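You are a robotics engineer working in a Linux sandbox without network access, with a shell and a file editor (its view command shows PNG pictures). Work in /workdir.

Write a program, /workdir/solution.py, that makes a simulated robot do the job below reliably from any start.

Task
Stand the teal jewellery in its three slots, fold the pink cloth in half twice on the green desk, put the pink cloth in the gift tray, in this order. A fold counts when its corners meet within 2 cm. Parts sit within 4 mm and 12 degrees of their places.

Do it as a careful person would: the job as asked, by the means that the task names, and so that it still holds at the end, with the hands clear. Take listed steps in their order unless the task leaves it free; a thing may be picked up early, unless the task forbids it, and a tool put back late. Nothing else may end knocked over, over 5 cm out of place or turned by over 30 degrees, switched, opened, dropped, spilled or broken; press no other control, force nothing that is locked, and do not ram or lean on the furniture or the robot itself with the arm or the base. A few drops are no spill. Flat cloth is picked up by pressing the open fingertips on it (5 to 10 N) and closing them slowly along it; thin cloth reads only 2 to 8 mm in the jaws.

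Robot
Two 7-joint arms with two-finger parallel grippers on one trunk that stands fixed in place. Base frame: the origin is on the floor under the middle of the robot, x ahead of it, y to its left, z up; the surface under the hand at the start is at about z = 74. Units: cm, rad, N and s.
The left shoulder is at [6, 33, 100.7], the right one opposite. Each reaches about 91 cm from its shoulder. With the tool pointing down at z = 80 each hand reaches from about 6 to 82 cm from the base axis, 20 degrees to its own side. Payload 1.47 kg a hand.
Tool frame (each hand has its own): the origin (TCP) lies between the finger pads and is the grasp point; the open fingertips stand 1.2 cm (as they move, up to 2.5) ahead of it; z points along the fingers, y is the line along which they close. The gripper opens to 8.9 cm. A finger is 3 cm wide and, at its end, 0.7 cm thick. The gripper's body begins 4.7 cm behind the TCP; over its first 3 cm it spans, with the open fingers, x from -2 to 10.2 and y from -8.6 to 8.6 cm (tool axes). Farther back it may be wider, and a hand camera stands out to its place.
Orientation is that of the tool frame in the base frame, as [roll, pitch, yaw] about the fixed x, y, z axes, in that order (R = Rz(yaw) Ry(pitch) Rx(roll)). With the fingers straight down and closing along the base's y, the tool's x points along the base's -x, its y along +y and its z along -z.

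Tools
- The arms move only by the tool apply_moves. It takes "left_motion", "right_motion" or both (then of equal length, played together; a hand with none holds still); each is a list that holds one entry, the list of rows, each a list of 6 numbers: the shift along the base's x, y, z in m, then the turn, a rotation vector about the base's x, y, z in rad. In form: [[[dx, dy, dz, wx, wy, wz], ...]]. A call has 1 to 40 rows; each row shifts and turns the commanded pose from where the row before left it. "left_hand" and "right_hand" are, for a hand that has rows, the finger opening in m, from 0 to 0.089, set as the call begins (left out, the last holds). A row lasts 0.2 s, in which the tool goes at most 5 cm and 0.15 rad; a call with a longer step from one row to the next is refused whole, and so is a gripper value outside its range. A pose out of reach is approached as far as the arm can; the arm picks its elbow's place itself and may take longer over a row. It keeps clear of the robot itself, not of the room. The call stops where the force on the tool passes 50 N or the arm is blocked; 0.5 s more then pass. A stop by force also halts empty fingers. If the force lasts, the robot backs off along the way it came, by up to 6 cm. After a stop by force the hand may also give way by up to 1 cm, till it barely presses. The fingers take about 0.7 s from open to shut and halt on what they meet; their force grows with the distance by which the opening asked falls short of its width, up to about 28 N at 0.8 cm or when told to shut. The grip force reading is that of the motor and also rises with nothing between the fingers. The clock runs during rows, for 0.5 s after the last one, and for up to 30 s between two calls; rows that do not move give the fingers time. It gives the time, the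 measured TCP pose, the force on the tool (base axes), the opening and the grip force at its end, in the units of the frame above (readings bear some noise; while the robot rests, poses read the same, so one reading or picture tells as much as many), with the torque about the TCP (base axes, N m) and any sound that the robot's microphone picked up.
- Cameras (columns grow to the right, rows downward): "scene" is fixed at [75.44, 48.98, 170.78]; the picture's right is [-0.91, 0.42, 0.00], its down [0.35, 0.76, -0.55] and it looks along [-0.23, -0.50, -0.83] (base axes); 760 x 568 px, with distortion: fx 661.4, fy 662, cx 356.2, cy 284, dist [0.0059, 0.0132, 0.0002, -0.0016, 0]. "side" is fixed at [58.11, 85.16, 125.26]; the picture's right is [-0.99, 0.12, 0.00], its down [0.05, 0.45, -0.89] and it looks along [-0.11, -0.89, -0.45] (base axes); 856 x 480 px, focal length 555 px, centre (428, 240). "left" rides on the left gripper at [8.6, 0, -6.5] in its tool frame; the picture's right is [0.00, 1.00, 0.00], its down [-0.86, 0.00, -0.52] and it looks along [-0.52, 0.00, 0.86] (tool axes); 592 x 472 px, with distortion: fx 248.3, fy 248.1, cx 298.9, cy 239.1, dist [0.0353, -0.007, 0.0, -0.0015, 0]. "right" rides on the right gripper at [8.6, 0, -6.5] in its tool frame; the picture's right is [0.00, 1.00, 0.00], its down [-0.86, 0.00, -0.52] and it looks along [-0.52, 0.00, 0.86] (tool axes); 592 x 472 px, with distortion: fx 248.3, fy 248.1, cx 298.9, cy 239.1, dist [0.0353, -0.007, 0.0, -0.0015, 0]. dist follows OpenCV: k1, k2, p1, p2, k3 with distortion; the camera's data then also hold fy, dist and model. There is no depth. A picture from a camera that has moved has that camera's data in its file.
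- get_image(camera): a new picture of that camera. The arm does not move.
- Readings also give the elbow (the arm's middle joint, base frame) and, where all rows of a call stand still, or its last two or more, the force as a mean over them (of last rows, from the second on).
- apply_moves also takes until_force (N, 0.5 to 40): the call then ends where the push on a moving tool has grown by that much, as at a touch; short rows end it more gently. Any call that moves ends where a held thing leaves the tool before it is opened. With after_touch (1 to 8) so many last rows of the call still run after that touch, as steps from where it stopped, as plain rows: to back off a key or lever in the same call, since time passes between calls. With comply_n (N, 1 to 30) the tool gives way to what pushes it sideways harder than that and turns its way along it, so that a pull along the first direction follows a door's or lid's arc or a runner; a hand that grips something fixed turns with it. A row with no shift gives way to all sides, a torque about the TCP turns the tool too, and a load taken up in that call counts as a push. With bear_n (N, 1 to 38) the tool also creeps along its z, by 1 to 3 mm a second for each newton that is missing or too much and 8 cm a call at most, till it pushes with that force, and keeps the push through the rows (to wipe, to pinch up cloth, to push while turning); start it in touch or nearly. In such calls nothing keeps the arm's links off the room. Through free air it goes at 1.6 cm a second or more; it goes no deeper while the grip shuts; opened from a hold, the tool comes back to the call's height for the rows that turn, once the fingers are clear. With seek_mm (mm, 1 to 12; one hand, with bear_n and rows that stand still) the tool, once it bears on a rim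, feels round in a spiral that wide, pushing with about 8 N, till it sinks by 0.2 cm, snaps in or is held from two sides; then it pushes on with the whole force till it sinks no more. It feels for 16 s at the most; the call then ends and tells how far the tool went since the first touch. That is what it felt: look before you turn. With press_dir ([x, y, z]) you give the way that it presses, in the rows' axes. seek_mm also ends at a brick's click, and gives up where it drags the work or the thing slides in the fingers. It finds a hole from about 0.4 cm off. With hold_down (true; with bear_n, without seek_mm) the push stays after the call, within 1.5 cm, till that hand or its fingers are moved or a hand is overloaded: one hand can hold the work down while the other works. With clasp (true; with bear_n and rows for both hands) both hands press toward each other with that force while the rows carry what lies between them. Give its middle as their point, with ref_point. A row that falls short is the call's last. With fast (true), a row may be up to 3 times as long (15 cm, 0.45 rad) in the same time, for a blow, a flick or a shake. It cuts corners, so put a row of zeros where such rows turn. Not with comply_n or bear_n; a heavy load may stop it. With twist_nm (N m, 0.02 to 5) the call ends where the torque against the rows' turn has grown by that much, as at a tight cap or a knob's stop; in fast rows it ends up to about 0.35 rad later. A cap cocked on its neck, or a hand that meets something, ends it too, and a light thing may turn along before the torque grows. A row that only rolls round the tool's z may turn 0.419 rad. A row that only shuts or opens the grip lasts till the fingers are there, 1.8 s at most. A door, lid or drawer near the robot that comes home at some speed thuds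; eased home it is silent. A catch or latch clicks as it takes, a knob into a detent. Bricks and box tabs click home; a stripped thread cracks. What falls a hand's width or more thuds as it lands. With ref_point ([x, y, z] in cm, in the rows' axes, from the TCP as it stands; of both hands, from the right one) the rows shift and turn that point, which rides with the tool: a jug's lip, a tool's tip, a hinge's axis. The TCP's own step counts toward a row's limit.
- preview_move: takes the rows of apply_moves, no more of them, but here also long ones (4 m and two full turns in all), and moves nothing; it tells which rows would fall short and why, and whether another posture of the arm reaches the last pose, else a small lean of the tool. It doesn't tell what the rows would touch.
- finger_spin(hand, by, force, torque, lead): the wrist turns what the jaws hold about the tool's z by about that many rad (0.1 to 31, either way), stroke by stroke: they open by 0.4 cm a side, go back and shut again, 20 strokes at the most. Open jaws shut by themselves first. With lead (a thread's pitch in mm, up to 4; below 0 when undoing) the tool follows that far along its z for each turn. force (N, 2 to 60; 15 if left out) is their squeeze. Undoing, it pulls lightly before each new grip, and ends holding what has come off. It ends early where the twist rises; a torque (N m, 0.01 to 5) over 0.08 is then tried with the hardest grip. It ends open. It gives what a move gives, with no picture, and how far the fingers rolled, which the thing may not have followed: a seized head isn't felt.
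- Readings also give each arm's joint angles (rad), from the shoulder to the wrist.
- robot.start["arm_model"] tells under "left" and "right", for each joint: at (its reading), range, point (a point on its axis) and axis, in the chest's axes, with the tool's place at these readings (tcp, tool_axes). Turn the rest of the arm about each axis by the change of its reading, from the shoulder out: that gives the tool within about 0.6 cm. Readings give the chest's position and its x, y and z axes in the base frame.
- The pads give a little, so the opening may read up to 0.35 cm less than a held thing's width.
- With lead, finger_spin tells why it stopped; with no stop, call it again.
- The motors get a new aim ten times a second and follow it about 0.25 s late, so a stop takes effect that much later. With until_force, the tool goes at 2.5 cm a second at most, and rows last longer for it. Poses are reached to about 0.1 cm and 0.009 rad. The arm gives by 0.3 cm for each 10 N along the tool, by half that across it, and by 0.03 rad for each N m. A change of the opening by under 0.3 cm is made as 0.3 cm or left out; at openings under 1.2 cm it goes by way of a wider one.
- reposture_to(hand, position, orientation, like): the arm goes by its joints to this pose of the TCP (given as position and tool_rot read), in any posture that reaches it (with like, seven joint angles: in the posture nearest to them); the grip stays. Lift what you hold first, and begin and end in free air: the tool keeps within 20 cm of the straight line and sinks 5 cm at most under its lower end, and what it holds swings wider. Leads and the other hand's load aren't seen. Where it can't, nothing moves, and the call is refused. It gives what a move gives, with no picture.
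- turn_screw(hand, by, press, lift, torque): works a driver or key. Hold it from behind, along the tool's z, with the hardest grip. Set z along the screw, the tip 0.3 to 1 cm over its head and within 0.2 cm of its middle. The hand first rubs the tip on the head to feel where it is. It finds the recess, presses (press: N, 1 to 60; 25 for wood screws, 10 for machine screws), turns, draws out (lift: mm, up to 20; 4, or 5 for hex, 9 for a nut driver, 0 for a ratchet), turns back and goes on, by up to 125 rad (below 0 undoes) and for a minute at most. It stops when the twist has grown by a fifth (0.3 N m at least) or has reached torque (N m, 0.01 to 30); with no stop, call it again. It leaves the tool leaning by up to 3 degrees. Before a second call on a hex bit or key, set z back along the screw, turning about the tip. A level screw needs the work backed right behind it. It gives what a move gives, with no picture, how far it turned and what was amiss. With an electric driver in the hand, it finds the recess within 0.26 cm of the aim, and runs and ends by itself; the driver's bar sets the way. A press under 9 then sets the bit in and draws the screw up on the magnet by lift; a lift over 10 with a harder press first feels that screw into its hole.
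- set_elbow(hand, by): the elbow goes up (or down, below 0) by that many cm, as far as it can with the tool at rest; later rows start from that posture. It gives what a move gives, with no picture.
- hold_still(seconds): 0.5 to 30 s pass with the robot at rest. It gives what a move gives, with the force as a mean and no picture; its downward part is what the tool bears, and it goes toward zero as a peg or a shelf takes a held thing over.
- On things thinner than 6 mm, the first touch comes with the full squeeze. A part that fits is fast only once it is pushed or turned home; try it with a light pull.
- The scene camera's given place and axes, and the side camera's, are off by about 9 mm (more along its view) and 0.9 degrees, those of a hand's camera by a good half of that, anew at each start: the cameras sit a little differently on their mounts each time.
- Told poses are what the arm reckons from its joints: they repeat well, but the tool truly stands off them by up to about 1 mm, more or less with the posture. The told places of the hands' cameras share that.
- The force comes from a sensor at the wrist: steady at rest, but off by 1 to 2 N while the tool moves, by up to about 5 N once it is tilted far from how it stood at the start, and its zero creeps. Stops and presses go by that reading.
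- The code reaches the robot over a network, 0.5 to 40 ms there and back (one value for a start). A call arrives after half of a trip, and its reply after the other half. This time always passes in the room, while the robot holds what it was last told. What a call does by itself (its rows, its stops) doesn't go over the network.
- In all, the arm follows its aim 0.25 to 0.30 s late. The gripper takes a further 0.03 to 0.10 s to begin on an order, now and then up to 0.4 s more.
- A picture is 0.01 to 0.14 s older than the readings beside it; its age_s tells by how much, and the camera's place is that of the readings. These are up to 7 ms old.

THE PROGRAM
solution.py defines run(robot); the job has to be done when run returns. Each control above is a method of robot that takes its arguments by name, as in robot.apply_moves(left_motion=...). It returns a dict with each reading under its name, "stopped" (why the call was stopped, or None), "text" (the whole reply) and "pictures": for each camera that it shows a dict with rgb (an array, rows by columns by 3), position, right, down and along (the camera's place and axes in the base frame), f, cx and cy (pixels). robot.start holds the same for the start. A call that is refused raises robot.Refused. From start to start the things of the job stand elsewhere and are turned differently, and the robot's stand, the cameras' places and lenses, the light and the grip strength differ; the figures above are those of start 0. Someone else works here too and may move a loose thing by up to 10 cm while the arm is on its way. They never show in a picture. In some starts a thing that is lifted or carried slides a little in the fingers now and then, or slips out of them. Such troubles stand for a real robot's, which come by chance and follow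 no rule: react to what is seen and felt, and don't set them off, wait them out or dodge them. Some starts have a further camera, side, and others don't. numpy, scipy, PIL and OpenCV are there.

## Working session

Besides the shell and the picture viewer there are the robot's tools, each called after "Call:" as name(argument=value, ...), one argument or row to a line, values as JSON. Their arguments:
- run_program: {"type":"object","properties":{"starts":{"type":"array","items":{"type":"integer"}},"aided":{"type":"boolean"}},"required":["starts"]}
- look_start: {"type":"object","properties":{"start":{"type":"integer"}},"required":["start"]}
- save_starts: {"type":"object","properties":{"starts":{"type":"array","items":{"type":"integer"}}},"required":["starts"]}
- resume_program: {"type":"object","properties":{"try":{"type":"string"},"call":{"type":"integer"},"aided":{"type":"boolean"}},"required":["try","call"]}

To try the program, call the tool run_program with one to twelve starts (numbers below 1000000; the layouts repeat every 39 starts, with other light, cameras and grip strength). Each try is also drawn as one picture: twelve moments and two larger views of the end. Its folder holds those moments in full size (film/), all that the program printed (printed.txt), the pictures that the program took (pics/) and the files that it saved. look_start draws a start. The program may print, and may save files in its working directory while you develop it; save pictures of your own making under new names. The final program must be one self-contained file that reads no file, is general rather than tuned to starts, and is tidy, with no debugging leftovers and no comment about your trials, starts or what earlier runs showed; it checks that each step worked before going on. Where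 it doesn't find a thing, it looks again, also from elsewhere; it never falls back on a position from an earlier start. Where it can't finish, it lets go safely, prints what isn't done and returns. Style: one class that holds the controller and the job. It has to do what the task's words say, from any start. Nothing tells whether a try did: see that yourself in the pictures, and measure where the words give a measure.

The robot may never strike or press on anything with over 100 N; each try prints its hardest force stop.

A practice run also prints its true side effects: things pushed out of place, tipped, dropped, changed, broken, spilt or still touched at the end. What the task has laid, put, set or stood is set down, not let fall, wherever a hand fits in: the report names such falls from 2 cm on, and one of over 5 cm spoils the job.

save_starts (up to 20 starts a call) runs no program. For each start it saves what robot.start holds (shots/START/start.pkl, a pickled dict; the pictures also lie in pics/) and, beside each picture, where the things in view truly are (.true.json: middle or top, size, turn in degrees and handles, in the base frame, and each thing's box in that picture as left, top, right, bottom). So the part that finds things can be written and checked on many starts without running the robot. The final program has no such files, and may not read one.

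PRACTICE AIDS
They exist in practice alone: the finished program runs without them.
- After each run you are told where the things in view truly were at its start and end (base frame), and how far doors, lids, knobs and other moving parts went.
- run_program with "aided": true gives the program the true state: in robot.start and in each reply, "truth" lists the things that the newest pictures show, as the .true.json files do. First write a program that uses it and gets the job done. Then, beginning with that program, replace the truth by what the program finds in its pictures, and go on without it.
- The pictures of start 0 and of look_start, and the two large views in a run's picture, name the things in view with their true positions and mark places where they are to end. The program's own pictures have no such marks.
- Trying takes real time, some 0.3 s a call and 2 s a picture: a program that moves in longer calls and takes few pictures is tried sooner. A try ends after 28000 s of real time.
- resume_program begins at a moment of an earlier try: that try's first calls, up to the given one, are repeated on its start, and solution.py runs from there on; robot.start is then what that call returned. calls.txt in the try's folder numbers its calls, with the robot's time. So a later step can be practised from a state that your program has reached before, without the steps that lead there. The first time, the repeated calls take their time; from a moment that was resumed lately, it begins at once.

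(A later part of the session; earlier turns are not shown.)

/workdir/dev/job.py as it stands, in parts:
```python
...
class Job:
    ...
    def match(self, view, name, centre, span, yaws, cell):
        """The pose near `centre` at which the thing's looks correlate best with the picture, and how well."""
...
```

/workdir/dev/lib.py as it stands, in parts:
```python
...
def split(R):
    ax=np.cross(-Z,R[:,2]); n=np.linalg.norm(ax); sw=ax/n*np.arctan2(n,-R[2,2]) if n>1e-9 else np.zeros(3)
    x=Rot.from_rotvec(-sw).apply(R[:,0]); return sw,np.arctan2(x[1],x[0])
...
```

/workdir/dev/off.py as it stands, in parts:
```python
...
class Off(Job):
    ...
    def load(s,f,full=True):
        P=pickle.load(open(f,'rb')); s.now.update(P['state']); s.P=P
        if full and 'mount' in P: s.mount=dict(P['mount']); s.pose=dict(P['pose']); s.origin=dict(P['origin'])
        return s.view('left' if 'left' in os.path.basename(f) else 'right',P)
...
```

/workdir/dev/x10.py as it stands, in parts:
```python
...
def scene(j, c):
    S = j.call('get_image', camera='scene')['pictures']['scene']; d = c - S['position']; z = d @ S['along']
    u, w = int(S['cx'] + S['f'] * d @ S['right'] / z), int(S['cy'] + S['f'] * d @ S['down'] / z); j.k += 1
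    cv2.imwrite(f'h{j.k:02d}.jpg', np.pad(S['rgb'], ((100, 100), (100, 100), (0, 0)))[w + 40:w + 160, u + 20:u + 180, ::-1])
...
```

```bash
cd /workdir/dev && cat part_motion.py part_tail.py part_debug.py
```

```text
    # ---------------------------------------------------------------- motion

    def call(self, control, **arguments):
        reply = getattr(self.robot, control)(**arguments)
        self.now.update(reply)
        return reply

    def position(self, hand):
        return np.array(self.now[hand + "_position"], float)

    def axes(self, hand):
        return Rotation.from_euler("xyz", self.now[hand + "_tool_rot"]).as_matrix()

    def opening(self, hand):
        return self.now[hand + "_gripper_width"]

    def force(self, hand):
        return np.array(self.now[hand + "_ft_force"], float)

    def spare_room(self, position, axes, opening):
        """How far the hand stays from the wall behind the desk and from the sill that stands out of it."""
        if "desk" not in self.pose:
            return np.full(np.shape(position)[:-1], np.inf)
        points = position[..., None, :] + hull(opening) @ np.swapaxes(axes, -1, -2)
        wall = self.pose["desk"][0] + DESK_HALF[0] - np.interp(points[..., 2], [89, 93], [0.3, 6.2])
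        return (wall - points[..., 0]).min(-1)

    def spare(self, hand, position, axes, opening=OPEN, rise=0.0):
        """The least that the arm's reach and the room leave over, at a pose and on the way up from it."""
        if abs(wrap(swing_and_facing(axes)[1] - bearing(hand, position))) > 2.6:
            return -np.inf
        return min(min(spare_reach(hand, p, axes), self.spare_room(p, axes, opening))
                   for p in (position, position + rise * UP))

    def waypoints(self, hand, path):
        """A path as rows of position, swing and facing, turning so that the wrist stays within its range."""
        position, (swing, facing) = self.position(hand), swing_and_facing(self.axes(hand))
        wound = bearing(hand, position) + SIDE[hand] * self.now[hand + "_joint angles"][6]
        keys = [np.r_[position, swing, wound + wrap(facing - wound)]]
        for position, axes in path:
            if axes is None:
                keys.append(np.r_[position, keys[-1][3:]])
            else:
                swing, facing = swing_and_facing(axes)
                straight = bearing(hand, position)
                keys.append(np.r_[position, swing, straight + wrap(facing - straight)])
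        return np.array(keys)

    def rows(self, paths, step, width):
        """Rows of equal number for the hands, bent where they would come too near the wall or the end of reach."""
        keys = {hand: self.waypoints(hand, path) for hand, path in paths.items()}
        rows = {hand: [] for hand in paths}
        for leg in range(len(next(iter(paths.values())))):
            count = max(max(np.linalg.norm(k[leg + 1, :3] - k[leg, :3]) / step,
                            np.linalg.norm(k[leg + 1, 3:] - k[leg, 3:]) / 0.13) for k in keys.values())
            count = max(int(np.ceil(count)), 1)
            while True:
                steps = {}
                for hand, k in keys.items():
                    line = np.linspace(k[leg], k[leg + 1], count + 1)
                    turns = Rotation.from_rotvec(line[:, 3:6]) * Rotation.from_rotvec(line[:, 6:] * UP)
                    first = 1 if leg == 0 else 0
                    points, axes = line[first:, :3], turns.as_matrix()[first:] * [1, -1, -1]
                    points[:, 0] += np.minimum(self.spare_room(points, axes, max(self.opening(hand), width)) - 0.7, 0)
                    outward = (points - SHOULDER[hand]) * [1, 1, 0]
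                    outward /= np.linalg.norm(outward, axis=1, keepdims=True)
                    points += 1.1 * np.minimum(spare_stretch(hand, points, axes), 0)[:, None] * outward
                    steps[hand] = np.c_[np.diff(line[:, :3], axis=0) / 100, (turns[1:] * turns[:-1].inv()).as_rotvec()]
                if all(np.linalg.norm(s.reshape(-1, 2, 3), axis=2).max(0) @ [0, 1] < 0.148
                       and np.linalg.norm(s[:, :3], axis=1).max() < 0.049 for s in steps.values()) or count > 200:
                    break
                count += 1
            for hand in rows:
                rows[hand] += steps[hand].tolist()
        return rows

    def move(self, paths, step=4.5, width=None, **options):
        """Move hands along paths of (position, axes or None); true if nothing stopped them."""
        rows = self.rows(paths, step, width or 0)
        for first in range(0, len(next(iter(rows.values()))), 40):
            arguments = dict(options)
            for hand in rows:
                arguments[hand + "_motion"] = [rows[hand][first:first + 40]]
                if width is not None:
                    arguments[hand + "_hand"] = width / 100
            if self.call("apply_moves", **arguments)["stopped"]:
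                return False
        return True

    def go(self, hand, *path, **options):
        return self.move({hand: path}, **options)

    def shift(self, hand, by, **options):
        return self.go(hand, (self.position(hand) + by, None), **options)

    def grip(self, hands, width, rows=3, **options):
        for hand in hands:
            options[hand + "_motion"] = [[[0.0] * 6] * rows]
            if width is not None:
                options[hand + "_hand"] = width / 100
        self.call("apply_moves", **options)

    def arrived(self, hand, position, within=0.5):
        return np.linalg.norm(self.position(hand) - position) < within

    def travel(self, goals, height=None, **options):
        """Bring hands to (position, axes) by way of a safe height, or of the higher end."""
        paths = {}
        for hand, (position, axes) in goals.items():
            here = self.position(hand)
            floor = max(here[2], position[2]) if height is None else height
            paths[hand] = [(at(here, max(here[2], min(floor, 90))), None),
                           (at(position, max(position[2], min(floor, 90))), axes), (position, axes)]
        self.move(paths, **options)
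        return all(self.arrived(hand, goal[0]) for hand, goal in goals.items())

    def unwind(self, hand, position, axes):
        """Go by the joints to a pose in free air, in the posture with the elbow up and no twist in the arm."""
        straight, side = bearing(hand, position), SIDE[hand]
        like = [-side * straight, 0, 0, 2, 0, 1, side * wrap(swing_and_facing(axes)[1] - straight)]
        try:
            self.call("reposture_to", hand=hand, position=position.tolist(), like=like,
                      orientation=Rotation.from_matrix(axes).as_euler("xyz").tolist())
        except self.robot.Refused:
            self.go(hand, (position, axes))

    def twisted(self, hand):
        joints = self.now[hand + "_joint angles"]
        return abs(joints[2]) > 0.8 or abs(joints[4]) > 1.5 or joints[5] < 0

    def go_home(self, *hands):
        if hands:
            self.travel({hand: (HOME[hand], tool(0)) for hand in hands})
        for hand in hands:
            if self.twisted(hand) or not self.arrived(hand, HOME[hand]):
                self.unwind(hand, HOME[hand], tool(0))

    def viewpoint(self, hand, target, facing, distance):
        """A pose whose fingers point at the target from that distance, as upright as reach and room allow."""
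        toward = bearing(hand, target)
        options = [tool(facing, tilt, toward) for tilt in np.radians(np.arange(0, 51, 5))]
        axes = max(options, key=lambda a: min(self.spare(hand, target - distance * a[:, 2], a), 2.5))
        return target - distance * axes[:, 2], axes

    # ------------------------------------------------------------------- job

    def let_go(self):
        """Lower whatever the hands still hold till it touches, and release it."""
        for hand in SIDE:
            if self.opening(hand) > 0.11 and self.now[hand + "_gripper_force"] > 6:
                self.go(hand, (at(self.position(hand), DESK_Z + TIP), None), step=0.5, until_force=3)
                self.grip([hand], min(self.opening(hand) + 2, OPEN))
                self.shift(hand, 9 * UP)

    def attempt(self, *steps):
        """Take steps in their order; where one can't be finished, let go and leave out the rest."""
        try:
            for step in steps:
                step()
            return True
        except (RuntimeError, self.robot.Refused) as trouble:
            print(f"Stopped: {trouble}.")
            self.let_go()
            return False

    def run(self):
        finished = self.attempt(self.survey, self.stand_jewellery, self.park_rest, self.fold_and_pack)
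        self.attempt(self.put_back)
        if finished:
            self.attempt(self.stand_jewellery)
        self.go_home(*SIDE)
        undone = [f"stand the {name} in its slot" for name in PIECES if name not in self.seated]
        undone += [step for step, done in self.done.items() if not done]
        undone += [f"put the {name} back" for name in self.origin]
        print(f"Not done: {'; '.join(undone)}." if undone else "The job is done.")


def run(robot):
    Job(robot).run()

import pickle, time, traceback
np.set_printoptions(precision=2, suppress=True, linewidth=200)
class Dev(Job):
    def __init__(self, robot):
        super().__init__(robot); self.n = 0; self.T = {}; self.calls = 0; self.t0 = time.time()
        self.f = open('log.txt', 'w', buffering=1); self.see(robot.start)
    def see(self, o):
        if o.get('truth'): self.T.update({t['name']: t for t in o['truth']})
    def note(self, *a):
        print(f"{self.now['clock']:6.1f} #{self.calls}", *[np.round(x, 2) if isinstance(x, (float, np.ndarray)) else x for x in a], file=self.f)
    def call(self, control, **k):
        o = super().call(control, **k); self.see(o); self.calls += 1
        hs = [h for h in SIDE if h + '_motion' in k or k.get('hand') == h]
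        for h in hs:
            print(f"   {self.now['clock']:6.1f} #{self.calls} {control[:5]} {h[0]} n{len(k.get(h + '_motion', [[]])[0])}", self.position(h), 'F', self.force(h), 'w', self.opening(h), self.now[h + '_gripper_force'],
                  'q', np.array(self.now[h + '_joint angles']), (o.get('stopped') or '')[:70], *[l[:110] for l in o['text'].split('\n') if 'reach' in l or 'sound' in l or 'heard' in l or 'short' in l], file=self.f)
        return o
    def view(self, hand, shot):
        v = super().view(hand, shot); self.n += 1; v['n'] = self.n
        cv2.imwrite(f'p{self.n:03d}_{hand}.jpg', shot['rgb'][..., ::-1], [cv2.IMWRITE_JPEG_QUALITY, 92])
        state = {k: x for k, x in self.now.items() if k.startswith(('left_', 'right_', 'clock'))}
        pickle.dump(dict(shot, hand=hand, state=state, truth=dict(self.T), mount=dict(self.mount), pose=dict(self.pose), origin=dict(self.origin), calls=self.calls), open(f'p{self.n:03d}_{hand}.pkl', 'wb'))
        c = self.T.get('pink cloth')
        for nm in PIECES:
            t = self.T.get('teal resin ' + nm)
            if t and hand == 'right' and np.linalg.norm(np.array(t['centre']) - self.position(hand)) < 7: self.note('true offset', nm, (np.array(t['centre']) - self.position(hand)) @ self.axes(hand), t['tilt'])
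        self.note('pic', self.n, hand, *([c['own_corners'], c['lies_open']] if c and self.cloth_log else []))
        return v
    V = dict(w1=6.8, n1=3, s1=-0.7, w2=6.8, n2=3, s2=-0.2, up=1.4, low=1.5, pk='D', trails=[15, 5], tb=0.5,
             R=((-14, 19), (-13, 13), (-10, 12.4), (-7.5, 10.2), (-6.5, 7.5), (-5, 4.5), (-3, 2.5), (-1, 1), (6, 0.8)),
             D=((-24, 15), (-19, 11.2), (-14, 7.5), (-10, 5.5), (-7, 3.5), (-4, 1), (6.5, 0.8)))
    cloth_log = False; k = 0; peeks = False
    def peek(self):
        self.note('peek', self.corners().round(1).tolist(), *[np.r_[self.fingertips(h), self.force(h)] for h in self.holding()])
        if not self.peeks: return
        cam = self.peeks if isinstance(self.peeks, str) else 'side' if 'side' in self.robot.start['pictures'] else 'scene'
        self.k += 1; cv2.imwrite(f'c{self.k:02d}_{cam}.jpg', self.call('get_image', camera=cam)['pictures'][cam]['rgb'][..., ::-1])
    @staticmethod
    def area(outline): return cv2.contourArea(np.float32(outline[:, :2]))
    def corners(self): return np.array(self.T['pink cloth']['own_corners']) if 'pink cloth' in self.T else np.zeros((0, 3))
    top = None; story = []
    def px(self, p): return int((self.top_c[1] + 25 - p[1]) * 8), int((self.top_c[0] + 25 - p[0]) * 8)
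    def save_top(self): cv2.imwrite(self.top_f, self.top[..., ::-1])
    def cloth_outline(self, views, *a, **k):
        o = super().cloth_outline(views, *a, **k)
        c = self.top_c = np.array([self.pose['desk'][0], self.bench()[1] if o is None else o[:, 1].mean()])
        im = self.top = np.ascontiguousarray(self.from_above(views[0], c - 25, c + 25, 0.125, 74.2, 'rgb')[1][::-1, ::-1].clip(0, 255).astype(np.uint8))
        if o is not None:
            for p in o[::4]: cv2.circle(im, self.px(p), 0, (255, 255, 255), -1)
            for t in self.tips(o): cv2.circle(im, self.px(t['point']), 3, (255, 255, 0), 1)
            cv2.putText(im, f"{self.area(o) / CLOTH ** 2:.2f}", (330, 22), 0, 0.7, (255, 255, 255), 2)
        for i, q in enumerate(self.corners()): cv2.circle(im, self.px(q), 2, (0, 0, 255), -1); cv2.putText(im, str(i), self.px(q), 0, 0.6, (0, 0, 255), 2)
        self.k += 1; self.top_f = f'c{self.k:02d}_top.jpg'; self.save_top()
        pickle.dump(dict(outline=o, corners=self.corners(), pose=dict(self.pose), pics=[v['n'] for v in views], calls=self.calls), open(self.top_f[:-3] + 'pkl', 'wb'))
        self.note('TOP', self.k, None if o is None else self.area(o) / CLOTH ** 2, self.corners().round(1).tolist(), self.gaps() if len(self.corners()) else '')
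        self.story.append(None if o is None else round(self.area(o) / CLOTH ** 2, 2))
        return o
    def pinch(self, poses, opening, *a, **k):
        if self.top is not None:
            for h, (p, R) in poses.items():
                for sd in (-1, 1): cv2.line(self.top, *[self.px(p + R @ [x, sd * opening / 2, TIP]) for x in (-1.5, 1.5)], (0, 255, 0) if h == 'left' else (0, 255, 255), 2)
            self.save_top()
        r = super().pinch(poses, opening, *a, **k); self.note('PINCH', r, *[self.opening(h) for h in poses]); return r
    def restore(self, run):
        import glob
        P = pickle.load(open(sorted(glob.glob(f'/workdir/runs/{run}/p[0-9]*.pkl'))[-1], 'rb'))
        self.mount, self.pose, self.origin = P['mount'], P['pose'], P['origin']
    def variant(self):
        import json
        V = json.load(open('/workdir/dev/variants.json')); json.dump(V[1:], open('/workdir/dev/variants.json', 'w')); return V[0]
    def gaps(self):
        C = self.corners()[:, :2]; return [round(float(np.linalg.norm(C[i] - C[k])), 1) for i, k in ((0, 1), (1, 2), (2, 3), (3, 0), (0, 2), (1, 3))]
    def quick_start(self):
        HOLDS['rest'] = (6.0, [((4, 0, 74.4), 0), ((7, 0, 74.4), np.pi)])
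        self.survey(); self.go_home('left'); self.park_rest(); self.note('bench', self.bench())
    def calibrate(self, views):
        super().calibrate(views); self.note('mount', self.mount, self.pose)
def run(robot):
    job = Dev(robot)
    try: MAIN(job)
    except Exception: traceback.print_exc(file=job.f); print(traceback.format_exc()[-400:])
    job.note('real', time.time() - job.t0)
def MAIN(job): job.run()
```

```bash
cd /workdir/dev && cat part_head.py; cat x19.py x20.py; cat t_fold.py; ls
```

```text
"""Stand the jewellery in its slots, fold the cloth twice and lay it in the gift tray.

Lengths are in cm and angles in rad, in the base frame unless said otherwise.
The pose of a thing on the desk is (x, y, yaw).
"""
from itertools import permutations, product

import cv2
import numpy as np
from scipy.ndimage import gaussian_filter1d, minimum_filter1d
from scipy.optimize import least_squares
from scipy.spatial.transform import Rotation

UP = np.array([0.0, 0.0, 1.0])
PATIENCE = 5400  # seconds after which the cloth is given up

# The robot.
SIDE = {"left": 1, "right": -1}
SHOULDER = {"left": np.array([6, 33, 100.7]), "right": np.array([6, -33, 100.7])}
HOME = {"left": np.array([34, 40, 104.0]), "right": np.array([34, -38, 104.0])}
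OPEN = 8.9
WRIST = 24.7  # from the wrist to the TCP
TIP = 2.5  # from the TCP to the tips of nearly shut fingers
FINGER = 1.5  # half of a finger's width
HAND_HULL = np.array(
    [(11.3, y, z) for y in (-2, 2) for z in (-10.3, -6.3)]
    + [(-5.5, y, z) for y in (-3, 3) for z in (-13, -8)]
    + [(5.3 * np.cos(a), 5.3 * np.sin(a), z) for a in np.arange(8) * np.pi / 4 for z in (-10, -14, -18, -22)]
)
KNUCKLES = np.array([(x, y, z) for x in (-2, 2) for y in (-1, 1) for z in (-3.5, -7.7)])
MOUNT_SPREAD = np.array([0.35, 0.35, 0.7, 0.006, 0.006, 0.006])

# The things, each in its own frame but with heights above the floor.
DESK_Z, REST_Z, INSERT_Z, RIM_Z = 74.0, 76.0, 76.42, 76.8
DESK_HALF, REST_HALF, TRAY_HALF = (25.0, 44.7), (10.5, 3.0), (10.3, 14.0)
SLOT_Y = 9.95
COMPARTMENT = (0, -3.7, 74.4)  # the middle of the tray's free floor
CLOTH = 29.2  # the side of the square cloth
FOLDED = CLOTH / np.array([(1, 1), (2, 1), (2, 2)])  # its width and depth after so many folds
PIECES = {
    "pendant": dict(radius=2.0, width=0.7, stand=(7.4, 0, 76.7), slot=7.38, slot_half=(1.98, 0.41)),
    "ring": dict(radius=1.3, width=1.0, stand=(2.1, 0, 76.5), slot=2.08, slot_half=(1.29, 0.56)),
    "bangle": dict(radius=3.8, width=2.0, stand=(-5.3, 0, 78.2), slot=-5.52, slot_half=(3.35, 1.06)),
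}

# Where the fingertips can take hold of a thing: its thickness there, then points with the tool's facing.
HOLDS = {
    "rest": (6.0, [((x, 0, 74.4), flip) for x in (0, 3, -3, 5.5, -5.5) for flip in (0, np.pi)]),
    "tray": (0.4, [((x, y, 75.0), facing + flip) for flip in (0, np.pi)
                   for x, y, facing in ((10.1, -4, np.pi / 2), (-10.1, -4, np.pi / 2), (0, -13.8, 0))]),
}

# Outlines: centre, half size, height of a side seen from without and from within, colour step inward.
REDDER, BLUER, DARKER = np.array([1, -1, 0]), np.array([0, -1, 1]), -np.ones(3) / 3
OUTLINES = {
    "desk": [((0, 0), DESK_HALF, None, DESK_Z, -REDDER)],
    "rest": [((0, 0), REST_HALF, DESK_Z + 0.1, REST_Z, REDDER)],
    "tray": [((0, 0), TRAY_HALF, DESK_Z + 0.15, RIM_Z, BLUER)]
    + [((p["slot"], SLOT_Y), p["slot_half"], INSERT_Z, INSERT_Z, DARKER) for p in PIECES.values()],
}

# Looks from above: the height of the plane, then patches of centre, half size and colour.
GREEN = (150, 155, 136)
LOOKS = {
    "rest": (75.5, [((0, 0), (12.5, 5), GREEN), ((0, 0), REST_HALF, (185, 148, 100))]),
    "tray": (INSERT_Z, [((0, 0), (12, 15.7), GREEN), ((0, 0), TRAY_HALF, (78, 85, 105)),
                        ((0, SLOT_Y), (9.9, 3.7), (205, 192, 170))]
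             + [((p["slot"], SLOT_Y), p["slot_half"], (120, 110, 98)) for p in PIECES.values()]),
}


def unit(angle):
    return np.array([np.cos(angle), np.sin(angle), 0.0])


def heading(vector):
    return np.arctan2(vector[1], vector[0])


def wrap(angle):
    return (angle + np.pi) % (2 * np.pi) - np.pi


def turn(rotvec):
    return Rotation.from_rotvec(rotvec).as_matrix()


def at(point, z):
    return np.array([point[0], point[1], z], float)


def place(pose, points):
    """From a thing's frame to the base frame."""
    return np.asarray(points, float) @ turn(UP * pose[2]).T + at(pose, 0)


def unplace(pose, points):
    """From the base frame to a thing's frame."""
    return (np.asarray(points, float) - at(pose, 0)) @ turn(UP * pose[2])


def nearest_facing(axis, facing):
    """The facing next to the given one at which the fingers close along the axis."""
    return facing + wrap(2 * (heading(axis) + np.pi / 2 - facing)) / 2


def gap_to_box(pose, half, points):
    """Level distance from points to the rectangle of that pose and half size."""
    return np.linalg.norm(np.maximum(np.abs(unplace(pose, points)[..., :2]) - half, 0), axis=-1)


def tool(facing, tilt=0.0, toward=None):
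    """Tool axes with the camera on the side `facing` and the fingers swung by `tilt` in the direction `toward`."""
    swing = np.cross(unit(facing if toward is None else toward), UP) * tilt
    return turn(swing) @ turn(UP * facing) @ np.diag([1.0, -1, -1])


def tip_at(opening):
    """From the TCP to the fingertips, which swing back as they open."""
    return np.sqrt(5.5 ** 2 - (opening / 2 - 0.85) ** 2) - 3


def hull(opening):
    """The outermost points of a hand, in the tool frame."""
    return np.r_[HAND_HULL, KNUCKLES * [1, 6.5 + opening / 4, 1]]


def tips_on(point, axes):
    """The tool pose that has the lowest edge of the shut fingertips at a point."""
    return point - axes @ [np.clip(-7.5 * axes[2, 0], -FINGER, FINGER), 0, TIP], axes


def swing_and_facing(axes):
    swing = np.cross(-UP, axes[:, 2])
    size = np.linalg.norm(swing) + 1e-12
    swing *= np.arctan2(size, -axes[2, 2]) / size
    return swing, heading(turn(-swing) @ axes[:, 0])


def bearing(hand, point):
    return heading(point[:2] - SHOULDER[hand][:2])


def spare_stretch(hand, position, axes):
    """How much farther the arm could stretch."""
    to_shoulder = SHOULDER[hand] - (position - WRIST * axes[..., 2])
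    across = np.linalg.norm(np.cross(to_shoulder, axes[..., 2]), axis=-1)
    return 64.8 - np.hypot(across - 7.6, (to_shoulder * axes[..., 2]).sum(-1))


def spare_reach(hand, position, axes):
    """How much farther the arm could stretch or draw in."""
    return min(spare_stretch(hand, position, axes), np.linalg.norm(position - WRIST * axes[:, 2] - SHOULDER[hand]) - 26)


def shades(rgb):
    """Redness, blueness and brightness, of which the first two hardly change with the light."""
    red, green, blue = np.moveaxis(np.log(np.asarray(rgb, np.float32) + 5), -1, 0)
    return np.stack([red - green, blue - green, green / 4], -1)


def grow(mask, pixels):
    disc = cv2.getStructuringElement(cv2.MORPH_ELLIPSE, (2 * abs(pixels) + 1,) * 2)
    return (cv2.dilate if pixels > 0 else cv2.erode)(mask.astype(np.uint8), disc) > 0


class Job:
    def __init__(self, robot):
        self.robot = robot
        self.now = dict(robot.start)
        self.mount = {hand: np.zeros(6) for hand in SIDE}
        self.pose = {}
        self.origin = {}
        self.seated = []
        self.chance = np.random.default_rng()
        self.done = dict.fromkeys(["fold the cloth twice", "put the cloth in the tray"], False)

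def rel(j):
    C = j.corners(); return f"{(C - C.mean(0))[:, :2].round(1).tolist()} z {np.round(C[:, 2] - 74, 1)} max {max(j.gaps())} top {j.T['pink cloth']['top_z'] - 74:.1f}"
def MAIN(j):
    v = j.variant(); j.restore(v['run']); j.V = dict(j.V, **v); j.peeks = v.get('peeks', False)
    P = pickle.load(open(f"/workdir/runs/{v['run']}/{v['top']}_top.pkl", 'rb')); j.pose = P['pose']
    print({k: x for k, x in v.items() if k not in ('run', 'top')})
    peek = j.peek
    def p2(): peek(); print('  ', rel(j), *[np.r_[j.opening(h), j.force(h)].round(1) for h in j.holding()])
    j.peek = p2
    j.second_fold(j.quadrangle(P['outline'])); print('F2', rel(j))
    if v.get('pack'): j.pack(j.quadrangle(j.look_at_cloth())); print('P', rel(j)); print(j.packed())
class Enough(Exception): pass
LIMIT = 480
def rel(j):
    C = j.corners(); return f"{(C - C.mean(0))[:, :2].round(1).tolist()} z {np.round(C[:, 2] - 74, 1)} max {max(j.gaps())} top {j.T['pink cloth']['top_z'] - 74:.1f}"
def gap1(j):
    G = j.gaps(); return min(max(G[0], G[2]), max(G[1], G[3]))
def wrap_stage(j, name, st):
    f = getattr(j, name)
    def g(*a, **k):
        st['folding'] = name in ('first_fold', 'second_fold', 'pack')
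        j.note('R', name, 'begin', j.gaps()); r = f(*a, **k); j.note('R', name, 'end', r if isinstance(r, (bool, np.bool_)) else '', rel(j))
        G = j.gaps(); j.story.append({'first_fold': f'F1={gap1(j)}', 'second_fold': f'F2={max(G)}', 'pack': f'P={max(G)}', 'packed': str(r), 'mend': 'm', 'spread': ''}[name]); return r
    setattr(j, name, g)
def MAIN(j):
    look = j.look_at_cloth; st = dict(folding=False); neat = j.neat
    def limited():
        if j.now['clock'] > LIMIT + 70 * st['folding']: raise Enough
        return look()
    def lenient(o, folds):
        r = neat(o, folds)
        if folds and not r: j.story.append('x')
        return r if folds == 0 else gap1(j) < 3.2 and max(j.gaps()) > 25 if folds == 1 else max(j.gaps()) < 3.5
    j.look_at_cloth = limited; j.neat = lenient
    for n in ('first_fold', 'second_fold', 'pack', 'packed', 'mend', 'spread'): wrap_stage(j, n, st)
    def tell(*a): print(' '.join(str(x) for x in (*j.story, *a) if x != '').replace(' 0.', ' .')); j.story.clear()
    try:
        j.quick_start()
        while True: j.done = dict.fromkeys(j.done, False); j.fold_and_pack(); tell('OK', round(j.now['clock']))
    except Enough: tell()
import glob,re,sys,ast,numpy as np
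def corners(l): return np.array(ast.literal_eval(re.search(r'(\[\[.*?\]\])',l)[1]))
def show(C): return ' '.join('(%.1f %.1f %.1f)'%tuple(c) for c in C)
for f in sorted(glob.glob(f'/workdir/runs/{sys.argv[1]}*/log.txt')):
    on=False
    for l in open(f):
        w=l.split()
        if len(w)<3: continue
        if w[2]=='TOP':
            top=l; k=w[3]
        elif w[2]=='NEAT' and on=='n': print('  ',*w[2:]); on=False
        elif w[2]=='R' and w[3]==sys.argv[2] and w[4]=='begin':
            on=True; C=corners(top); M=at=np.r_[C.mean(0)[:2],74]; print(f.split('/')[-2][-3:],'top',k,w[1],'before',show(C-M),end='')
        elif w[2]=='R' and w[3]==sys.argv[2] and w[4]=='end': print('\n   after ',*w[6:],end=''); on='n'
        elif on is True and w[2] in('shut','PINCH','ridge'): print('  ',*[x for x in w[2:] if x[0]!="["],end='')
        elif on is True and w[2]=='peek' and len(sys.argv)>3:
            C=corners(l); print('\n   peek  ',show(C-np.r_[C.mean(0)[:2],74]),*['F'+x for x in re.findall(r'\[ *[-\d.]+ +[-\d.]+ +[-\d.]+( +[-\d.]+ +[-\d.]+ +[-\d.]+) *\]',l.split(']]')[1])],end='')
__pycache__
arms.pkl
ba022.pkl
build.py
cam.py
colstat.py
crop.py
hang.py
jaws.py
job.py
kin.py
lib.py
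m.py
montage.py
off.py
old_cloth_033.py
old_cloth_058.py
old_cloth_060.py
old_cloth_062.py
old_cloth_075.py
old_cloth_079.py
part_cloth.py
part_debug.py
part_head.py
part_jewel.py
part_motion.py
part_tail.py
part_vision.py
peeks.py
reach.py
rows.py
seg.py
snaps.py
t10.py
t2.py
t3.py
t4.py
t5.py
t6.py
t7.py
t8.py
t9.py
t_ba.py
t_crop.py
t_dry.py
t_f1.py
t_f2.py
t_feat.py
t_fit.py
t_fit2.py
t_fold.py
t_geo.py
t_match.py
t_mesh.py
t_occ.py
t_out.py
t_pack.py
t_pairs.py
t_pairs2.py
t_plan.py
t_tips.py
t_why.py
top.py
tops.py
truth.py
variants.json
vis.py
x1.py
x10.py
x11.py
x12.py
x13.py
x14.py
x15.py
x16.py
x17.py
x18.py
x19.py
x2.py
x20.py
x3.py
x4.py
x5.py
x6.py
x7.py
x8.py
x9.py
```

```bash
cd /workdir/dev && python3 t_fold.py 084 second_fold p | cut -c1-230; python3 -c "import mujoco" 2>&1; which gcc g++ cc clang; nproc; python3 -c "import numba" 2>&1
```

```text
312 top 9 #216 before (-14.5 0.2 0.1) (-14.5 0.2 0.6) (14.5 0.2 0.1) (14.5 -0.6 0.1)   shut 2.85 2.89
   peek   (-12.6 0.0 0.1) (-12.6 0.0 0.6) (12.6 0.4 0.1) (12.8 -0.5 0.1)   PINCH 'right'] 0.22 0.18
   peek   (-0.8 0.2 2.3) (-0.5 0.2 3.1) (0.4 0.0 3.0) (0.9 -0.6 2.5) F -0.1  -1.9   0.1 F  0.2   2.4  -0.1
   peek   (-0.8 0.5 0.2) (-0.3 0.4 0.5) (0.9 0.1 0.1) (0.3 -0.9 0.2) F -0.1  -1.6   1. F  0.2   2.    0.
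   after  [[-0.8, 0.5], [-0.4, 0.4], [0.9, 0.1], [0.3, -0.9]] z [0.2 0.4 0.1 0.2] max 1.8 top 2.1   NEAT 2 [ 0.34 0.86 -0.4 0.08] [0.31 1.02 0.46 0.48]
313 top 6 #131 before (-14.5 0.8 0.3) (-14.8 -0.2 0.5) (14.4 -0.5 0.2) (14.8 -0.1 0.1)   shut 2.96 2.92
   peek   (-12.6 0.5 0.2) (-12.8 -0.4 0.4) (12.5 -0.4 0.2) (12.8 0.1 0.1)   PINCH 'right'] 0.28 0.32
   peek   (-0.8 0.2 2.8) (-0.7 -0.8 2.9) (0.9 0.1 3.3) (0.5 0.6 2.2) F  0.   -0.9   0. F  0.    0.9  -0.8
   peek   (-0.3 0.0 0.4) (-0.4 -0.6 0.5) (1.0 0.2 0.1) (-0.4 0.3 0.3) F -0.6  -0.1   3.1 F  0.1   0.5   0.5
   after  [[-0.2, -0.0], [-0.4, -0.6], [1.1, 0.3], [-0.3, 0.4]] z [0.4 0.5 0.1 0.3] max 1.7 top 1.8   NEAT 2 [ 0.28 -0.18 0.11 0.06] [0.55 0.26 0.79 0.89]
325 top 8 #171 before (-14.6 0.9 0.2) (14.1 -0.7 1.8) (14.9 -1.2 0.1) (-14.3 1.0 0.1)   shut 2.96 2.88
   peek   (-12.8 1.0 0.2) (12.2 -0.7 1.7) (13.1 -1.2 0.2) (-12.5 1.1 0.1)   PINCH 'right'] 0.29 0.29
   peek   (-0.6 2.0 5.1) (1.9 -0.2 5.9) (0.1 -3.3 2.3) (-1.5 1.5 3.4) F  0.2  -0.8   0. F  0.2   0.5   0.1
   peek   (-0.7 2.5 0.1) (2.6 -0.5 0.1) (-0.8 -3.9 0.1) (-1.2 2.0 0.1) F  0.1  -1.3   0.3 F  -0.3   1.4   0.9
   after  [[-0.7, 2.6], [2.6, -0.7], [-0.8, -3.9], [-1.2, 2.1]] z [0.1 0.1 0.1 0.1] max 6.5 top 3.7   NEAT 2 [ 0.91 1.36 1.87 -1.08] [0.68 0.49 2.08 0.53]
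329 top 12 #226 before (-14.7 0.3 0.1) (14.6 -0.2 0.4) (14.8 -0.2 0.1) (-14.6 0.2 0.1)   shut 2.88 3.05
   peek   (-12.6 0.2 0.1) (12.5 -0.1 0.4) (12.7 -0.1 0.2) (-12.5 0.0 0.1)   PINCH 'right'] 0.31 1.09
   peek   (-1.4 0.7 3.3) (1.0 -0.4 3.4) (1.2 -0.9 2.5) (-0.8 0.6 2.7) F  0.   -0.3   0.1 F  0.1  -0.3  -0.3
   peek   (0.0 0.9 0.1) (0.7 -0.5 0.1) (-0.4 -1.0 0.1) (-0.3 0.5 0.1) F  -0.9  -0.4   3.8 F -0.6  -0.4  -0.1
   after  [[-0.1, 0.9], [0.7, -0.5], [-0.4, -1.0], [-0.3, 0.5]] z [0.1 0.1 0.1 0.1] max 1.9 top 2.4   NEAT 2 [ 1.6 1.25 -0.4 -0.1 ] [0.39 1.01 0.25 0.44]
330 top 7 #137 before (-14.6 0.3 0.5) (14.1 -0.1 0.6) (14.9 -0.8 0.1) (-14.3 0.4 0.1)   shut 2.72 2.79
   peek   (-12.4 0.5 0.6) (11.6 0.1 0.5) (12.9 -1.0 0.1) (-12.1 0.5 0.1)   PINCH 'right'] 0.29 0.25
   peek   (-1.3 0.9 3.9) (0.7 -0.1 4.1) (0.9 -1.7 1.4) (-0.4 0.8 3.6) F  0.   -1.8  -0.6 F -0.1   1.2   0.1
   peek   (-0.1 0.9 0.7) (1.6 0.4 0.1) (-1.5 -1.9 0.1) (-0.1 0.6 0.1) F -0.1  -3.1  -0.4 F -0.6   2.8   1.6
   after  [[0.0, 0.9], [1.6, 0.3], [-1.6, -1.9], [0.0, 0.6]] z [0.6 0.1 0.1 0.1] max 3.9 top 3.2   NEAT 2 [ 1.53 0.3 -0.54 0.03] [1. 0.85 0.58 0.77]
335 top 5 #111 before (-14.6 -0.3 0.5) (13.8 0.4 0.2) (14.8 -0.3 0.1) (-14.0 0.2 0.1)   shut 2.91 3.01
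   peek   (-13.0 -0.5 0.5) (12.2 0.5 0.2) (13.2 -0.2 0.1) (-12.4 0.1 0.1)   PINCH 'right'] 0.83 0.24
   peek   (-1.3 0.4 2.5) (2.1 2.1 3.7) (2.1 -1.2 1.6) (-2.8 -1.2 0.8) F   0.   -0.8   0. F  0.4   1.    0.
   peek   (0.3 0.9 0.5) (1.9 1.8 0.1) (-0.2 -1.1 0.1) (-2.0 -1.7 0.5) F -0.4  -1.8   0.4 F  0.4   1.4   1.3
   after  [[0.4, 0.9], [2.0, 1.8], [-0.2, -1.1], [-2.0, -1.6]] z [0.5 0.1 0.1 0.5] max 5.2 top 1.8   NEAT 2 [-0.03 1.02 0.38 2.89] [1.93 0.21 0.23 0.73]
347 top 12 #240 before (14.8 -0.8 0.1) (-14.4 0.4 0.3) (-14.6 0.4 0.4) (14.2 0.1 0.8)   shut 2.88 2.88
   peek   (13.0 -0.8 0.1) (-12.5 0.3 0.2) (-12.7 0.3 0.3) (12.2 0.1 0.8)   PINCH 'right'] 0.28 0.24
   peek   (0.8 -1.9 1.2) (-0.9 0.9 3.5) (-1.0 0.8 3.5) (1.2 0.1 3.3) F  1.   -4.2   0.9 F  0.5   2.5  -0.8
   peek   (-1.5 -2.1 0.6) (0.4 0.9 0.2) (0.5 1.0 0.3) (0.5 0.2 0.1) F  0.7  -3.5   1.5 F    0.1   2.1   0.
   after  [[-1.6, -2.1], [0.4, 0.9], [0.5, 1.0], [0.5, 0.2]] z [0.6 0.2 0.3 0.1] max 3.7 top 2.4   NEAT 2 [0.16 0.37 0.07 1.9 ] [2.12 0.31 0.5 0.65]
2
Traceback (most recent call last):
  File "<string>", line 1, in <module>
    import numba
ModuleNotFoundError: No module named 'numba'which: no gcc in (/usr/local/sbin:/usr/local/bin:/usr/sbin:/usr/bin:/sbin:/bin)
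which: no g++ in (/usr/local/sbin:/usr/local/bin:/usr/sbin:/usr/bin:/sbin:/bin)
which: no cc in (/usr/local/sbin:/usr/local/bin:/usr/sbin:/usr/bin:/sbin:/bin)
which: no clang in (/usr/local/sbin:/usr/local/bin:/usr/sbin:/usr/bin:/sbin:/bin)
```

```bash
cd /workdir && python3 - <<'E'
import glob,re,collections
D=collections.defaultdict(list)
for f in sorted(glob.glob('runs/0[5-8]*/log.txt')):
    run=f.split('/')[1]; m=re.match(r'(\d+)_start(\d+)$',run)
    if not m: continue
    n=int(m[2]); tops=[]; t0=None; t1=None
    for l in open(f):
        w=l.split()
        if len(w)>4 and w[2]=='TOP':
            if t0 is None: t0=float(w[0])
            tops.append(w[4])
        if len(w)>4 and w[2]=='R' and w[3]=='first_fold': t1=float(w[0]); break
    if t0 and t0>25: D[n%39].append(f"{m[1]}:{n} t0={t0:.0f} a={tops[0]} n={len(tops)}{'' if t1 else '+'} dt={(t1-t0) if t1 else 0:.0f}")
for k in sorted(D): print(k,' | '.join(D[k]))
E
ls runs | tail -30 | tr '\n' ' '; ls shots | tr '\n' ' '; python3 -c "
import json,glob
f=sorted(glob.glob('/workdir/shots/*/pics/*scene.true.json'))[0]
print([t for t in json.load(open(f)) if 'cloth' in t['name']] if isinstance(json.load(open(f)),list) else json.load(open(f)).keys())"
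```

```text
0 084:312 t0=80 a=0.24 n=8 dt=330
1 084:313 t0=58 a=0.17 n=5 dt=167
3 076:237 t0=150 a=0.25 n=4 dt=132 | 084:315 t0=57 a=0.26 n=11+ dt=0
5 059:200 t0=53 a=0.16 n=12+ dt=0 | 084:317 t0=52 a=0.16 n=9 dt=298
6 059:201 t0=58 a=0.26 n=14+ dt=0
7 059:202 t0=67 a=0.17 n=13+ dt=0 | 076:241 t0=140 a=0.17 n=5 dt=176
8 059:203 t0=55 a=0.26 n=14+ dt=0 | 061:203 t0=202 a=0.49 n=3+ dt=0 | 062:203 t0=201 a=0.49 n=3+ dt=0
9 059:204 t0=52 a=0.22 n=13+ dt=0 | 064:243 t0=51 a=0.22 n=9 dt=336 | 076:282 t0=142 a=0.22 n=15 dt=618 | 084:321 t0=52 a=0.23 n=10+ dt=0
10 059:205 t0=58 a=0.25 n=14+ dt=0
11 059:206 t0=57 a=0.15 n=13+ dt=0 | 084:323 t0=55 a=0.16 n=8 dt=298
12 059:207 t0=62 a=0.23 n=14+ dt=0
13 059:208 t0=53 a=0.23 n=14+ dt=0 | 063:130 t0=139 a=0.23 n=13+ dt=0 | 076:247 t0=139 a=0.23 n=4 dt=126 | 084:325 t0=54 a=0.23 n=7 dt=264
14 059:209 t0=59 a=0.21 n=13+ dt=0 | 063:131 t0=182 a=0.21 n=6 dt=204 | 076:248 t0=202 a=0.21 n=5 dt=157
15 059:210 t0=57 a=0.19 n=14+ dt=0 | 084:327 t0=58 a=0.18 n=5 dt=124
16 059:211 t0=60 a=0.2 n=13+ dt=0
17 063:212 t0=141 a=0.23 n=13+ dt=0 | 084:329 t0=52 a=0.23 n=7 dt=242
18 063:213 t0=155 a=0.24 n=13+ dt=0 | 084:330 t0=58 a=0.24 n=4 dt=125
19 063:214 t0=156 a=0.17 n=13+ dt=0
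20 063:215 t0=172 a=0.22 n=12+ dt=0
21 063:216 t0=140 a=0.2 n=14+ dt=0
22 063:217 t0=156 a=0.2 n=14+ dt=0 | 076:256 t0=140 a=0.2 n=17+ dt=0
23 050:101 t0=334 a=0.32 n=1+ dt=0 | 051:101 t0=341 a=0.26 n=1+ dt=0 | 052:101 t0=325 a=0.26 n=1+ dt=0 | 054:101 t0=320 a=0.17 n=3+ dt=0 | 055:101 t0=318 a=0.19 n=3+ dt=0 | 056:101 t0=320 a=0.08 n=1+ dt=0 | 057:101 t0=319 a=0.08 n=1+ dt=0 | 058:101 t0=321 a=0.08 n=1+ dt=0 | 063:218 t0=139 a=0.2 n=5 dt=153 | 084:335 t0=57 a=0.2 n=4 dt=133
24 063:219 t0=150 a=0.25 n=3 dt=91
25 063:220 t0=149 a=0.3 n=8 dt=279 | 076:259 t0=147 a=0.3 n=7 dt=227
26 064:221 t0=54 a=0.26 n=10 dt=376 | 076:260 t0=144 a=0.26 n=10 dt=397 | 077:221 t0=499 a=0.25 n=1+ dt=0 | 078:221 t0=512 a=0.26 n=2+ dt=0 | 079:221 t0=494 a=0.25 n=3+ dt=0 | 080:221 t0=498 a=0.26 n=2+ dt=0 | 081:221 t0=498 a=0.26 n=2+ dt=0 | 082:221 t0=498 a=0.26 n=2+ dt=0 | 083:221 t0=497 a=0.26 n=2+ dt=0
27 063:105 t0=141 a=0.17 n=14+ dt=0 | 064:222 t0=113 a=0.18 n=8 dt=292 | 076:261 t0=145 a=0.17 n=4 dt=142
28 064:223 t0=57 a=0.21 n=13+ dt=0
29 064:224 t0=55 a=0.21 n=13+ dt=0
31 064:226 t0=57 a=0.23 n=12+ dt=0
32 064:227 t0=58 a=0.21 n=12+ dt=0
33 064:228 t0=57 a=0.3 n=13 dt=471
34 064:229 t0=61 a=0.18 n=9 dt=327
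35 064:230 t0=56 a=0.2 n=12+ dt=0 | 076:269 t0=177 a=0.2 n=9 dt=366 | 084:347 t0=56 a=0.19 n=4 dt=147
36 064:231 t0=61 a=0.2 n=13+ dt=0
37 076:271 t0=156 a=0.25 n=6 dt=199
38 076:272 t0=159 a=0.24 n=7 dt=236
076_start247 076_start248 076_start256 076_start259 076_start260 076_start261 076_start269 076_start271 076_start272 076_start282 077_start221 078_start221 079_start221 080_start221 081_start221 082_start221 083_start221 084_start312 084_start313 084_start315 084_start317 084_start321 084_start323 084_start325 084_start327 084_start329 084_start330 084_start335 084_start347 085_start221 0 1 10 11 12 13 14 15 16 17 18 19 2 20 21 22 23 24 25 26 27 28 29 3 30 31 32 33 34 35 36 37 38 39 4 5 6 7 8 9 dict_keys(['time_s', 'things'])
```

```bash
cd /workdir && grep -A26 "R second_fold begin" runs/084_start330/log.txt | cut -c1-110 | head -40; cd dev; python3 t_fold.py 084 first_fold | grep after | cut -c1-150; python3 -c "
import json,glob
f=sorted(glob.glob('/workdir/shots/*/pics/*scene.true.json'))[0]
print([t for t in json.load(open(f))['things'] if 'cloth' in t['name']])"
```

```text
 284.2 #137 R second_fold begin [28.7, 1.1, 29.2, 0.3, 29.5, 28.4]
    289.0 #138 apply l n16 [57.05 19.05 85.49] F [ 0.1 -0.4 -0.2] w 6.8 0.0 q [ 0.09  0.34  0.19  1.95 -0.08  
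    289.0 #138 apply r n16 [56.84  1.98 85.86] F [ 0.  -0.2  0.5] w 6.8 0.1 q [0.32 0.5  0.23 1.78 0.33 0.71 1
    291.5 #139 apply l n5 [57.1  15.1  77.76] F [ 0.1 -0.3 -0.2] w 6.8 0.1 q [ 0.14  0.51  0.2   1.95 -0.15  0
    291.5 #139 apply r n5 [57.01  5.95 78.13] F [-0.2 -0.2  0.5] w 6.84 0.1 q [0.4  0.7  0.22 1.7  0.31 0.57 1
    292.9 #140 apply l n4 [57.1  15.13 76.13] F [ 0.2 -0.4 -0.4] w 6.84 0.1 q [ 0.15  0.55  0.2   1.94 -0.16  
    292.9 #140 apply r n4 [56.96  5.95 76.51] F [-0.2 -0.1  0.5] w 6.84 0.1 q [0.4  0.73 0.22 1.7  0.32 0.54 1
    295.0 #141 apply l n3 [57.4  15.05 75.99] F [-0.2  0.   7.8] w 6.88 1.9 q [ 0.15  0.56  0.19  1.93 -0.16  
    295.0 #141 apply r n3 [57.06  6.   76.38] F [-1.  -0.6  7. ] w 6.76 1.3 q [0.4  0.74 0.23 1.69 0.32 0.54 1
    297.0 #142 apply l n1 [57.39 14.97 76.62] F [ 0.2 -1.2  7.9] w 2.72 1.7 q [ 0.15  0.55  0.19  1.93 -0.16  
    297.0 #142 apply r n1 [57.06  6.1  76.94] F [-0.6  0.4  9.2] w 2.79 1.1 q [0.4  0.73 0.23 1.7  0.33 0.54 1
 297.0 #142 shut 2.72 2.79
    298.2 #143 apply l n1 [57.12 15.12 77.4 ] F [ 0.3 -0.2 -0.5] w 2.96 0.1 q [ 0.15  0.52  0.2   1.94 -0.15  
    298.2 #143 apply r n1 [56.94  5.83 77.69] F [-0.2 -0.6  0.4] w 3.04 0.1 q [0.4  0.71 0.22 1.7  0.32 0.56 1
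 298.2 #143 peek [[45.2, 17.6, 74.6], [69.3, 17.2, 74.5], [70.6, 16.1, 74.1], [45.5, 17.6, 74.1]]
    299.4 #144 apply l n1 [57.12 15.12 77.41] F [ 0.1 -0.3 -0.1] w 0.29 25.8 q [ 0.15  0.52  0.2   1.94 -0.15 
    299.4 #144 apply r n1 [56.92  5.86 77.73] F [-0.5 -0.1  0.5] w 0.25 25.6 q [0.4  0.71 0.22 1.7  0.32 0.56 
    300.6 #145 apply l n3 [57.07 15.11 79.02] F [ 0.2 -0.3 -0.8] w 0.29 25.9 q [ 0.15  0.49  0.2   1.94 -0.14 
    300.6 #145 apply r n3 [56.93  5.85 79.33] F [-0.2 -0.1 -0.1] w 0.25 25.9 q [0.4  0.68 0.21 1.7  0.32 0.59 
 300.6 #145 PINCH ['left', 'right'] 0.29 0.25
    305.8 #146 apply l n22 [33.93 13.43 91.71] F [ 0.1 -2.3 -0.4] w 0.29 26.2 q [ 0.27 -0.4   0.32  2.56  0.15
    305.8 #146 apply r n22 [33.88  3.98 92.06] F [-0.2  1.4  0.2] w 0.25 26.1 q [ 0.52 -0.13  0.33  2.41  0.5 
 306.8 #147 peek [[32.2, 15.7, 77.9], [34.2, 14.7, 78.1], [34.4, 13.1, 75.4], [33.1, 15.5, 77.6]] [33.94 13.4 
    311.2 #148 apply l n19 [56.93 13.39 77.77] F [-0.1 -3.1 -0.4] w 0.29 26.4 q [ 0.17  0.53  0.21  1.92 -0.15
    311.2 #148 apply r n19 [57.04  3.97 78.17] F [-0.6  2.8  1.6] w 0.25 26.0 q [0.41 0.67 0.17 1.74 0.39 0.59
 311.2 #148 peek [[45.8, 15.5, 74.7], [47.5, 15.0, 74.1], [44.4, 12.7, 74.1], [45.8, 15.2, 74.1]] [56.91 13.38
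    312.8 #149 apply l n3 [56.95 13.43 77.75] F [ 0.2 -0.2 -0.5] w 2.28 0.1 q [ 0.17  0.53  0.21  1.92 -0.16  
   after  [[-14.5, 0.2], [-14.5, 0.2], [14.5, 0.2], [14.5, -0.6]] z [0.1 0.6 0.1 0.1] max 29.0 top 1.8   NEAT 1 [ 0.09 0.86 -1.13 0.38] [0.52 0.37 0.3
   after  [[-14.5, 0.8], [-14.8, -0.2], [14.4, -0.5], [14.8, -0.1]] z [0.3 0.5 0.2 0.1] max 29.6 top 1.6   NEAT 1 [-0.22 0.54 -0.16 0.47] [0.81 0.24 0
   after  [[12.3, -13.6], [11.5, 15.6], [-13.8, 12.5], [-9.9, -14.5]] z [0.1 0.7 0.1 0.6] max 36.9 top 2.6   NEAT 1 [14.02 -5.99 14.03 -2.57] [1.3 0.4
   after  [[15.6, -0.8], [-13.5, 0.2], [-14.7, -0.2], [12.4, 0.7]] z [0.9 0.1 0.1 0.1] max 30.3 top 1.3   NEAT 1 [-0.73 0.74 1.27 0.63] [0.63 0.21 0.2
   after  [[15.2, 0.3], [12.4, -0.3], [-13.3, -0.2], [-14.2, 0.3]] z [0.4 0.1 0.1 0.3] max 29.3 top 2.5   NEAT 1 [ -7.32 -18.72 1.1 -26.33] [0.22 0.39
   after  [[-14.6, 0.9], [14.1, -0.7], [14.9, -1.2], [-14.3, 1.0]] z [0.2 1.8 0.1 0.1] max 29.6 top 1.8   NEAT 1 [ 0.22 -0.35 -0.65 0.61] [0.78 0.29 0
   after  [[-11.3, -15.6], [13.6, -13.6], [11.4, 16.0], [-13.8, 13.2]] z [0.9 0.1 0.1 0.1] max 38.9 top 2.4   NEAT 1 [14.02 -2.62 13.84 -3.52] [0.62 0
   after  [[-15.1, -1.0], [-14.1, 2.1], [15.3, 0.1], [13.8, -1.1]] z [1.1 0.2 0.1 0.2] max 30.4 top 1.5   NEAT 1 [ 1.35 0.03 -0.97 0.97] [1.24 0.32 0.
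   after  [[-13.3, -13.9], [-11.6, 15.3], [13.8, 13.1], [11.1, -14.6]] z [0.1 0.4 0.1 0.1] max 38.3 top 2.9   NEAT 1 [14.8 -5.08 14.11 -3.3 ] [0.63 0.
   after  [[-11.7, -14.7], [-11.8, 14.6], [12.2, 14.3], [11.2, -14.2]] z [0.1 0.3 0.1 0.1] max 37.6 top 3.0   NEAT 1 [14.83 -6.4 14.08 -4.17] [0.79 0.
   after  [[-14.7, 0.3], [14.6, -0.2], [14.8, -0.2], [-14.6, 0.2]] z [0.1 0.4 0.1 0.1] max 29.5 top 2.3   NEAT 1 [ 1. 0.79 -2. -0.06] [1.23 0.59 0.24 
   after  [[-10.6, -15.1], [-13.4, 13.2], [12.4, 15.3], [11.6, -13.3]] z [0.6 0.4 0.1 0.1] max 38.1 top 3.3   NEAT 1 [14.71 -6.46 14.56 -2.83] [0.98 0
   after  [[-14.6, 0.3], [14.1, -0.1], [14.9, -0.8], [-14.3, 0.4]] z [0.5 0.6 0.1 0.1] max 29.5 top 2.0   NEAT 1 [ 0.28 0.25 -1.36 0.21] [1.57 0.21 0.
   after  [[-14.6, -0.3], [13.8, 0.4], [14.8, -0.3], [-14.0, 0.2]] z [0.5 0.2 0.1 0.1] max 29.4 top 1.5   NEAT 1 [-0.17 0.34 -0.24 0.31] [0.7 0.32 0.2
   after  [[11.4, -14.1], [11.9, 14.5], [-12.3, 14.2], [-10.8, -14.6]] z [0.4 0.1 0.1 0.5] max 36.9 top 3.0   NEAT 1 [14.08 -5.64 13.9 -4.32] [0.93 0.
   after  [[12.0, -14.6], [13.2, 14.7], [-13.2, 14.6], [-11.9, -14.5]] z [0.1 0.1 0.1 0.7] max 38.6 top 2.4   NEAT 1 [14.06 -4.77 14.62 -2.59] [0.76 0
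   after  [[-10.7, -16.1], [-13.7, 12.6], [10.5, 15.8], [14.0, -12.4]] z [0.3 0.1 0.1 0.4] max 38.3 top 2.9   NEAT 1 [14.77 -3.39 13.85 -5.16] [0.57 0
   after  [[-11.5, -15.8], [-12.7, 13.2], [10.0, 15.2], [14.3, -12.8]] z [0.2 0.1 0.1 0.2] max 37.7 top 2.7   NEAT 1 [14.68 -2.79 14.25 -6.42] [0.51 0
   after  [[11.5, 15.9], [12.8, -12.3], [-9.7, -16.0], [-14.5, 12.4]] z [0.8 0.1 0.1 0.1] max 38.3 top 2.9   NEAT 1 [14.93 -6.64 14.35 -2.53] [1.11 0.
   after  [[14.8, -0.8], [-14.4, 0.4], [-14.6, 0.4], [14.2, 0.1]] z [0.1 0.3 0.4 0.8] max 29.4 top 2.1   NEAT 1 [ 0.51 0.34 -1.66 0.5 ] [0.37 0.52 0.2
[{'name': 'pink cloth', 'centre': [68.1, 21.7, 75.5], 'corners': [[64.6, 11.2, 74.7], [69.9, 10.8, 74.9], [74.2, 33.5, 74.4], [63.9, 30.3, 74.5]], 'top_z': 79.7, 'own_corners': [[70.0, 11.8, 74.1], [63.8, 19.8, 74.2], [74.2, 33.5, 74.4], [70.9, 28.4, 74.6]], 'lies_open': 0.25, 'box': [272, 423, 367, 587]}]
```

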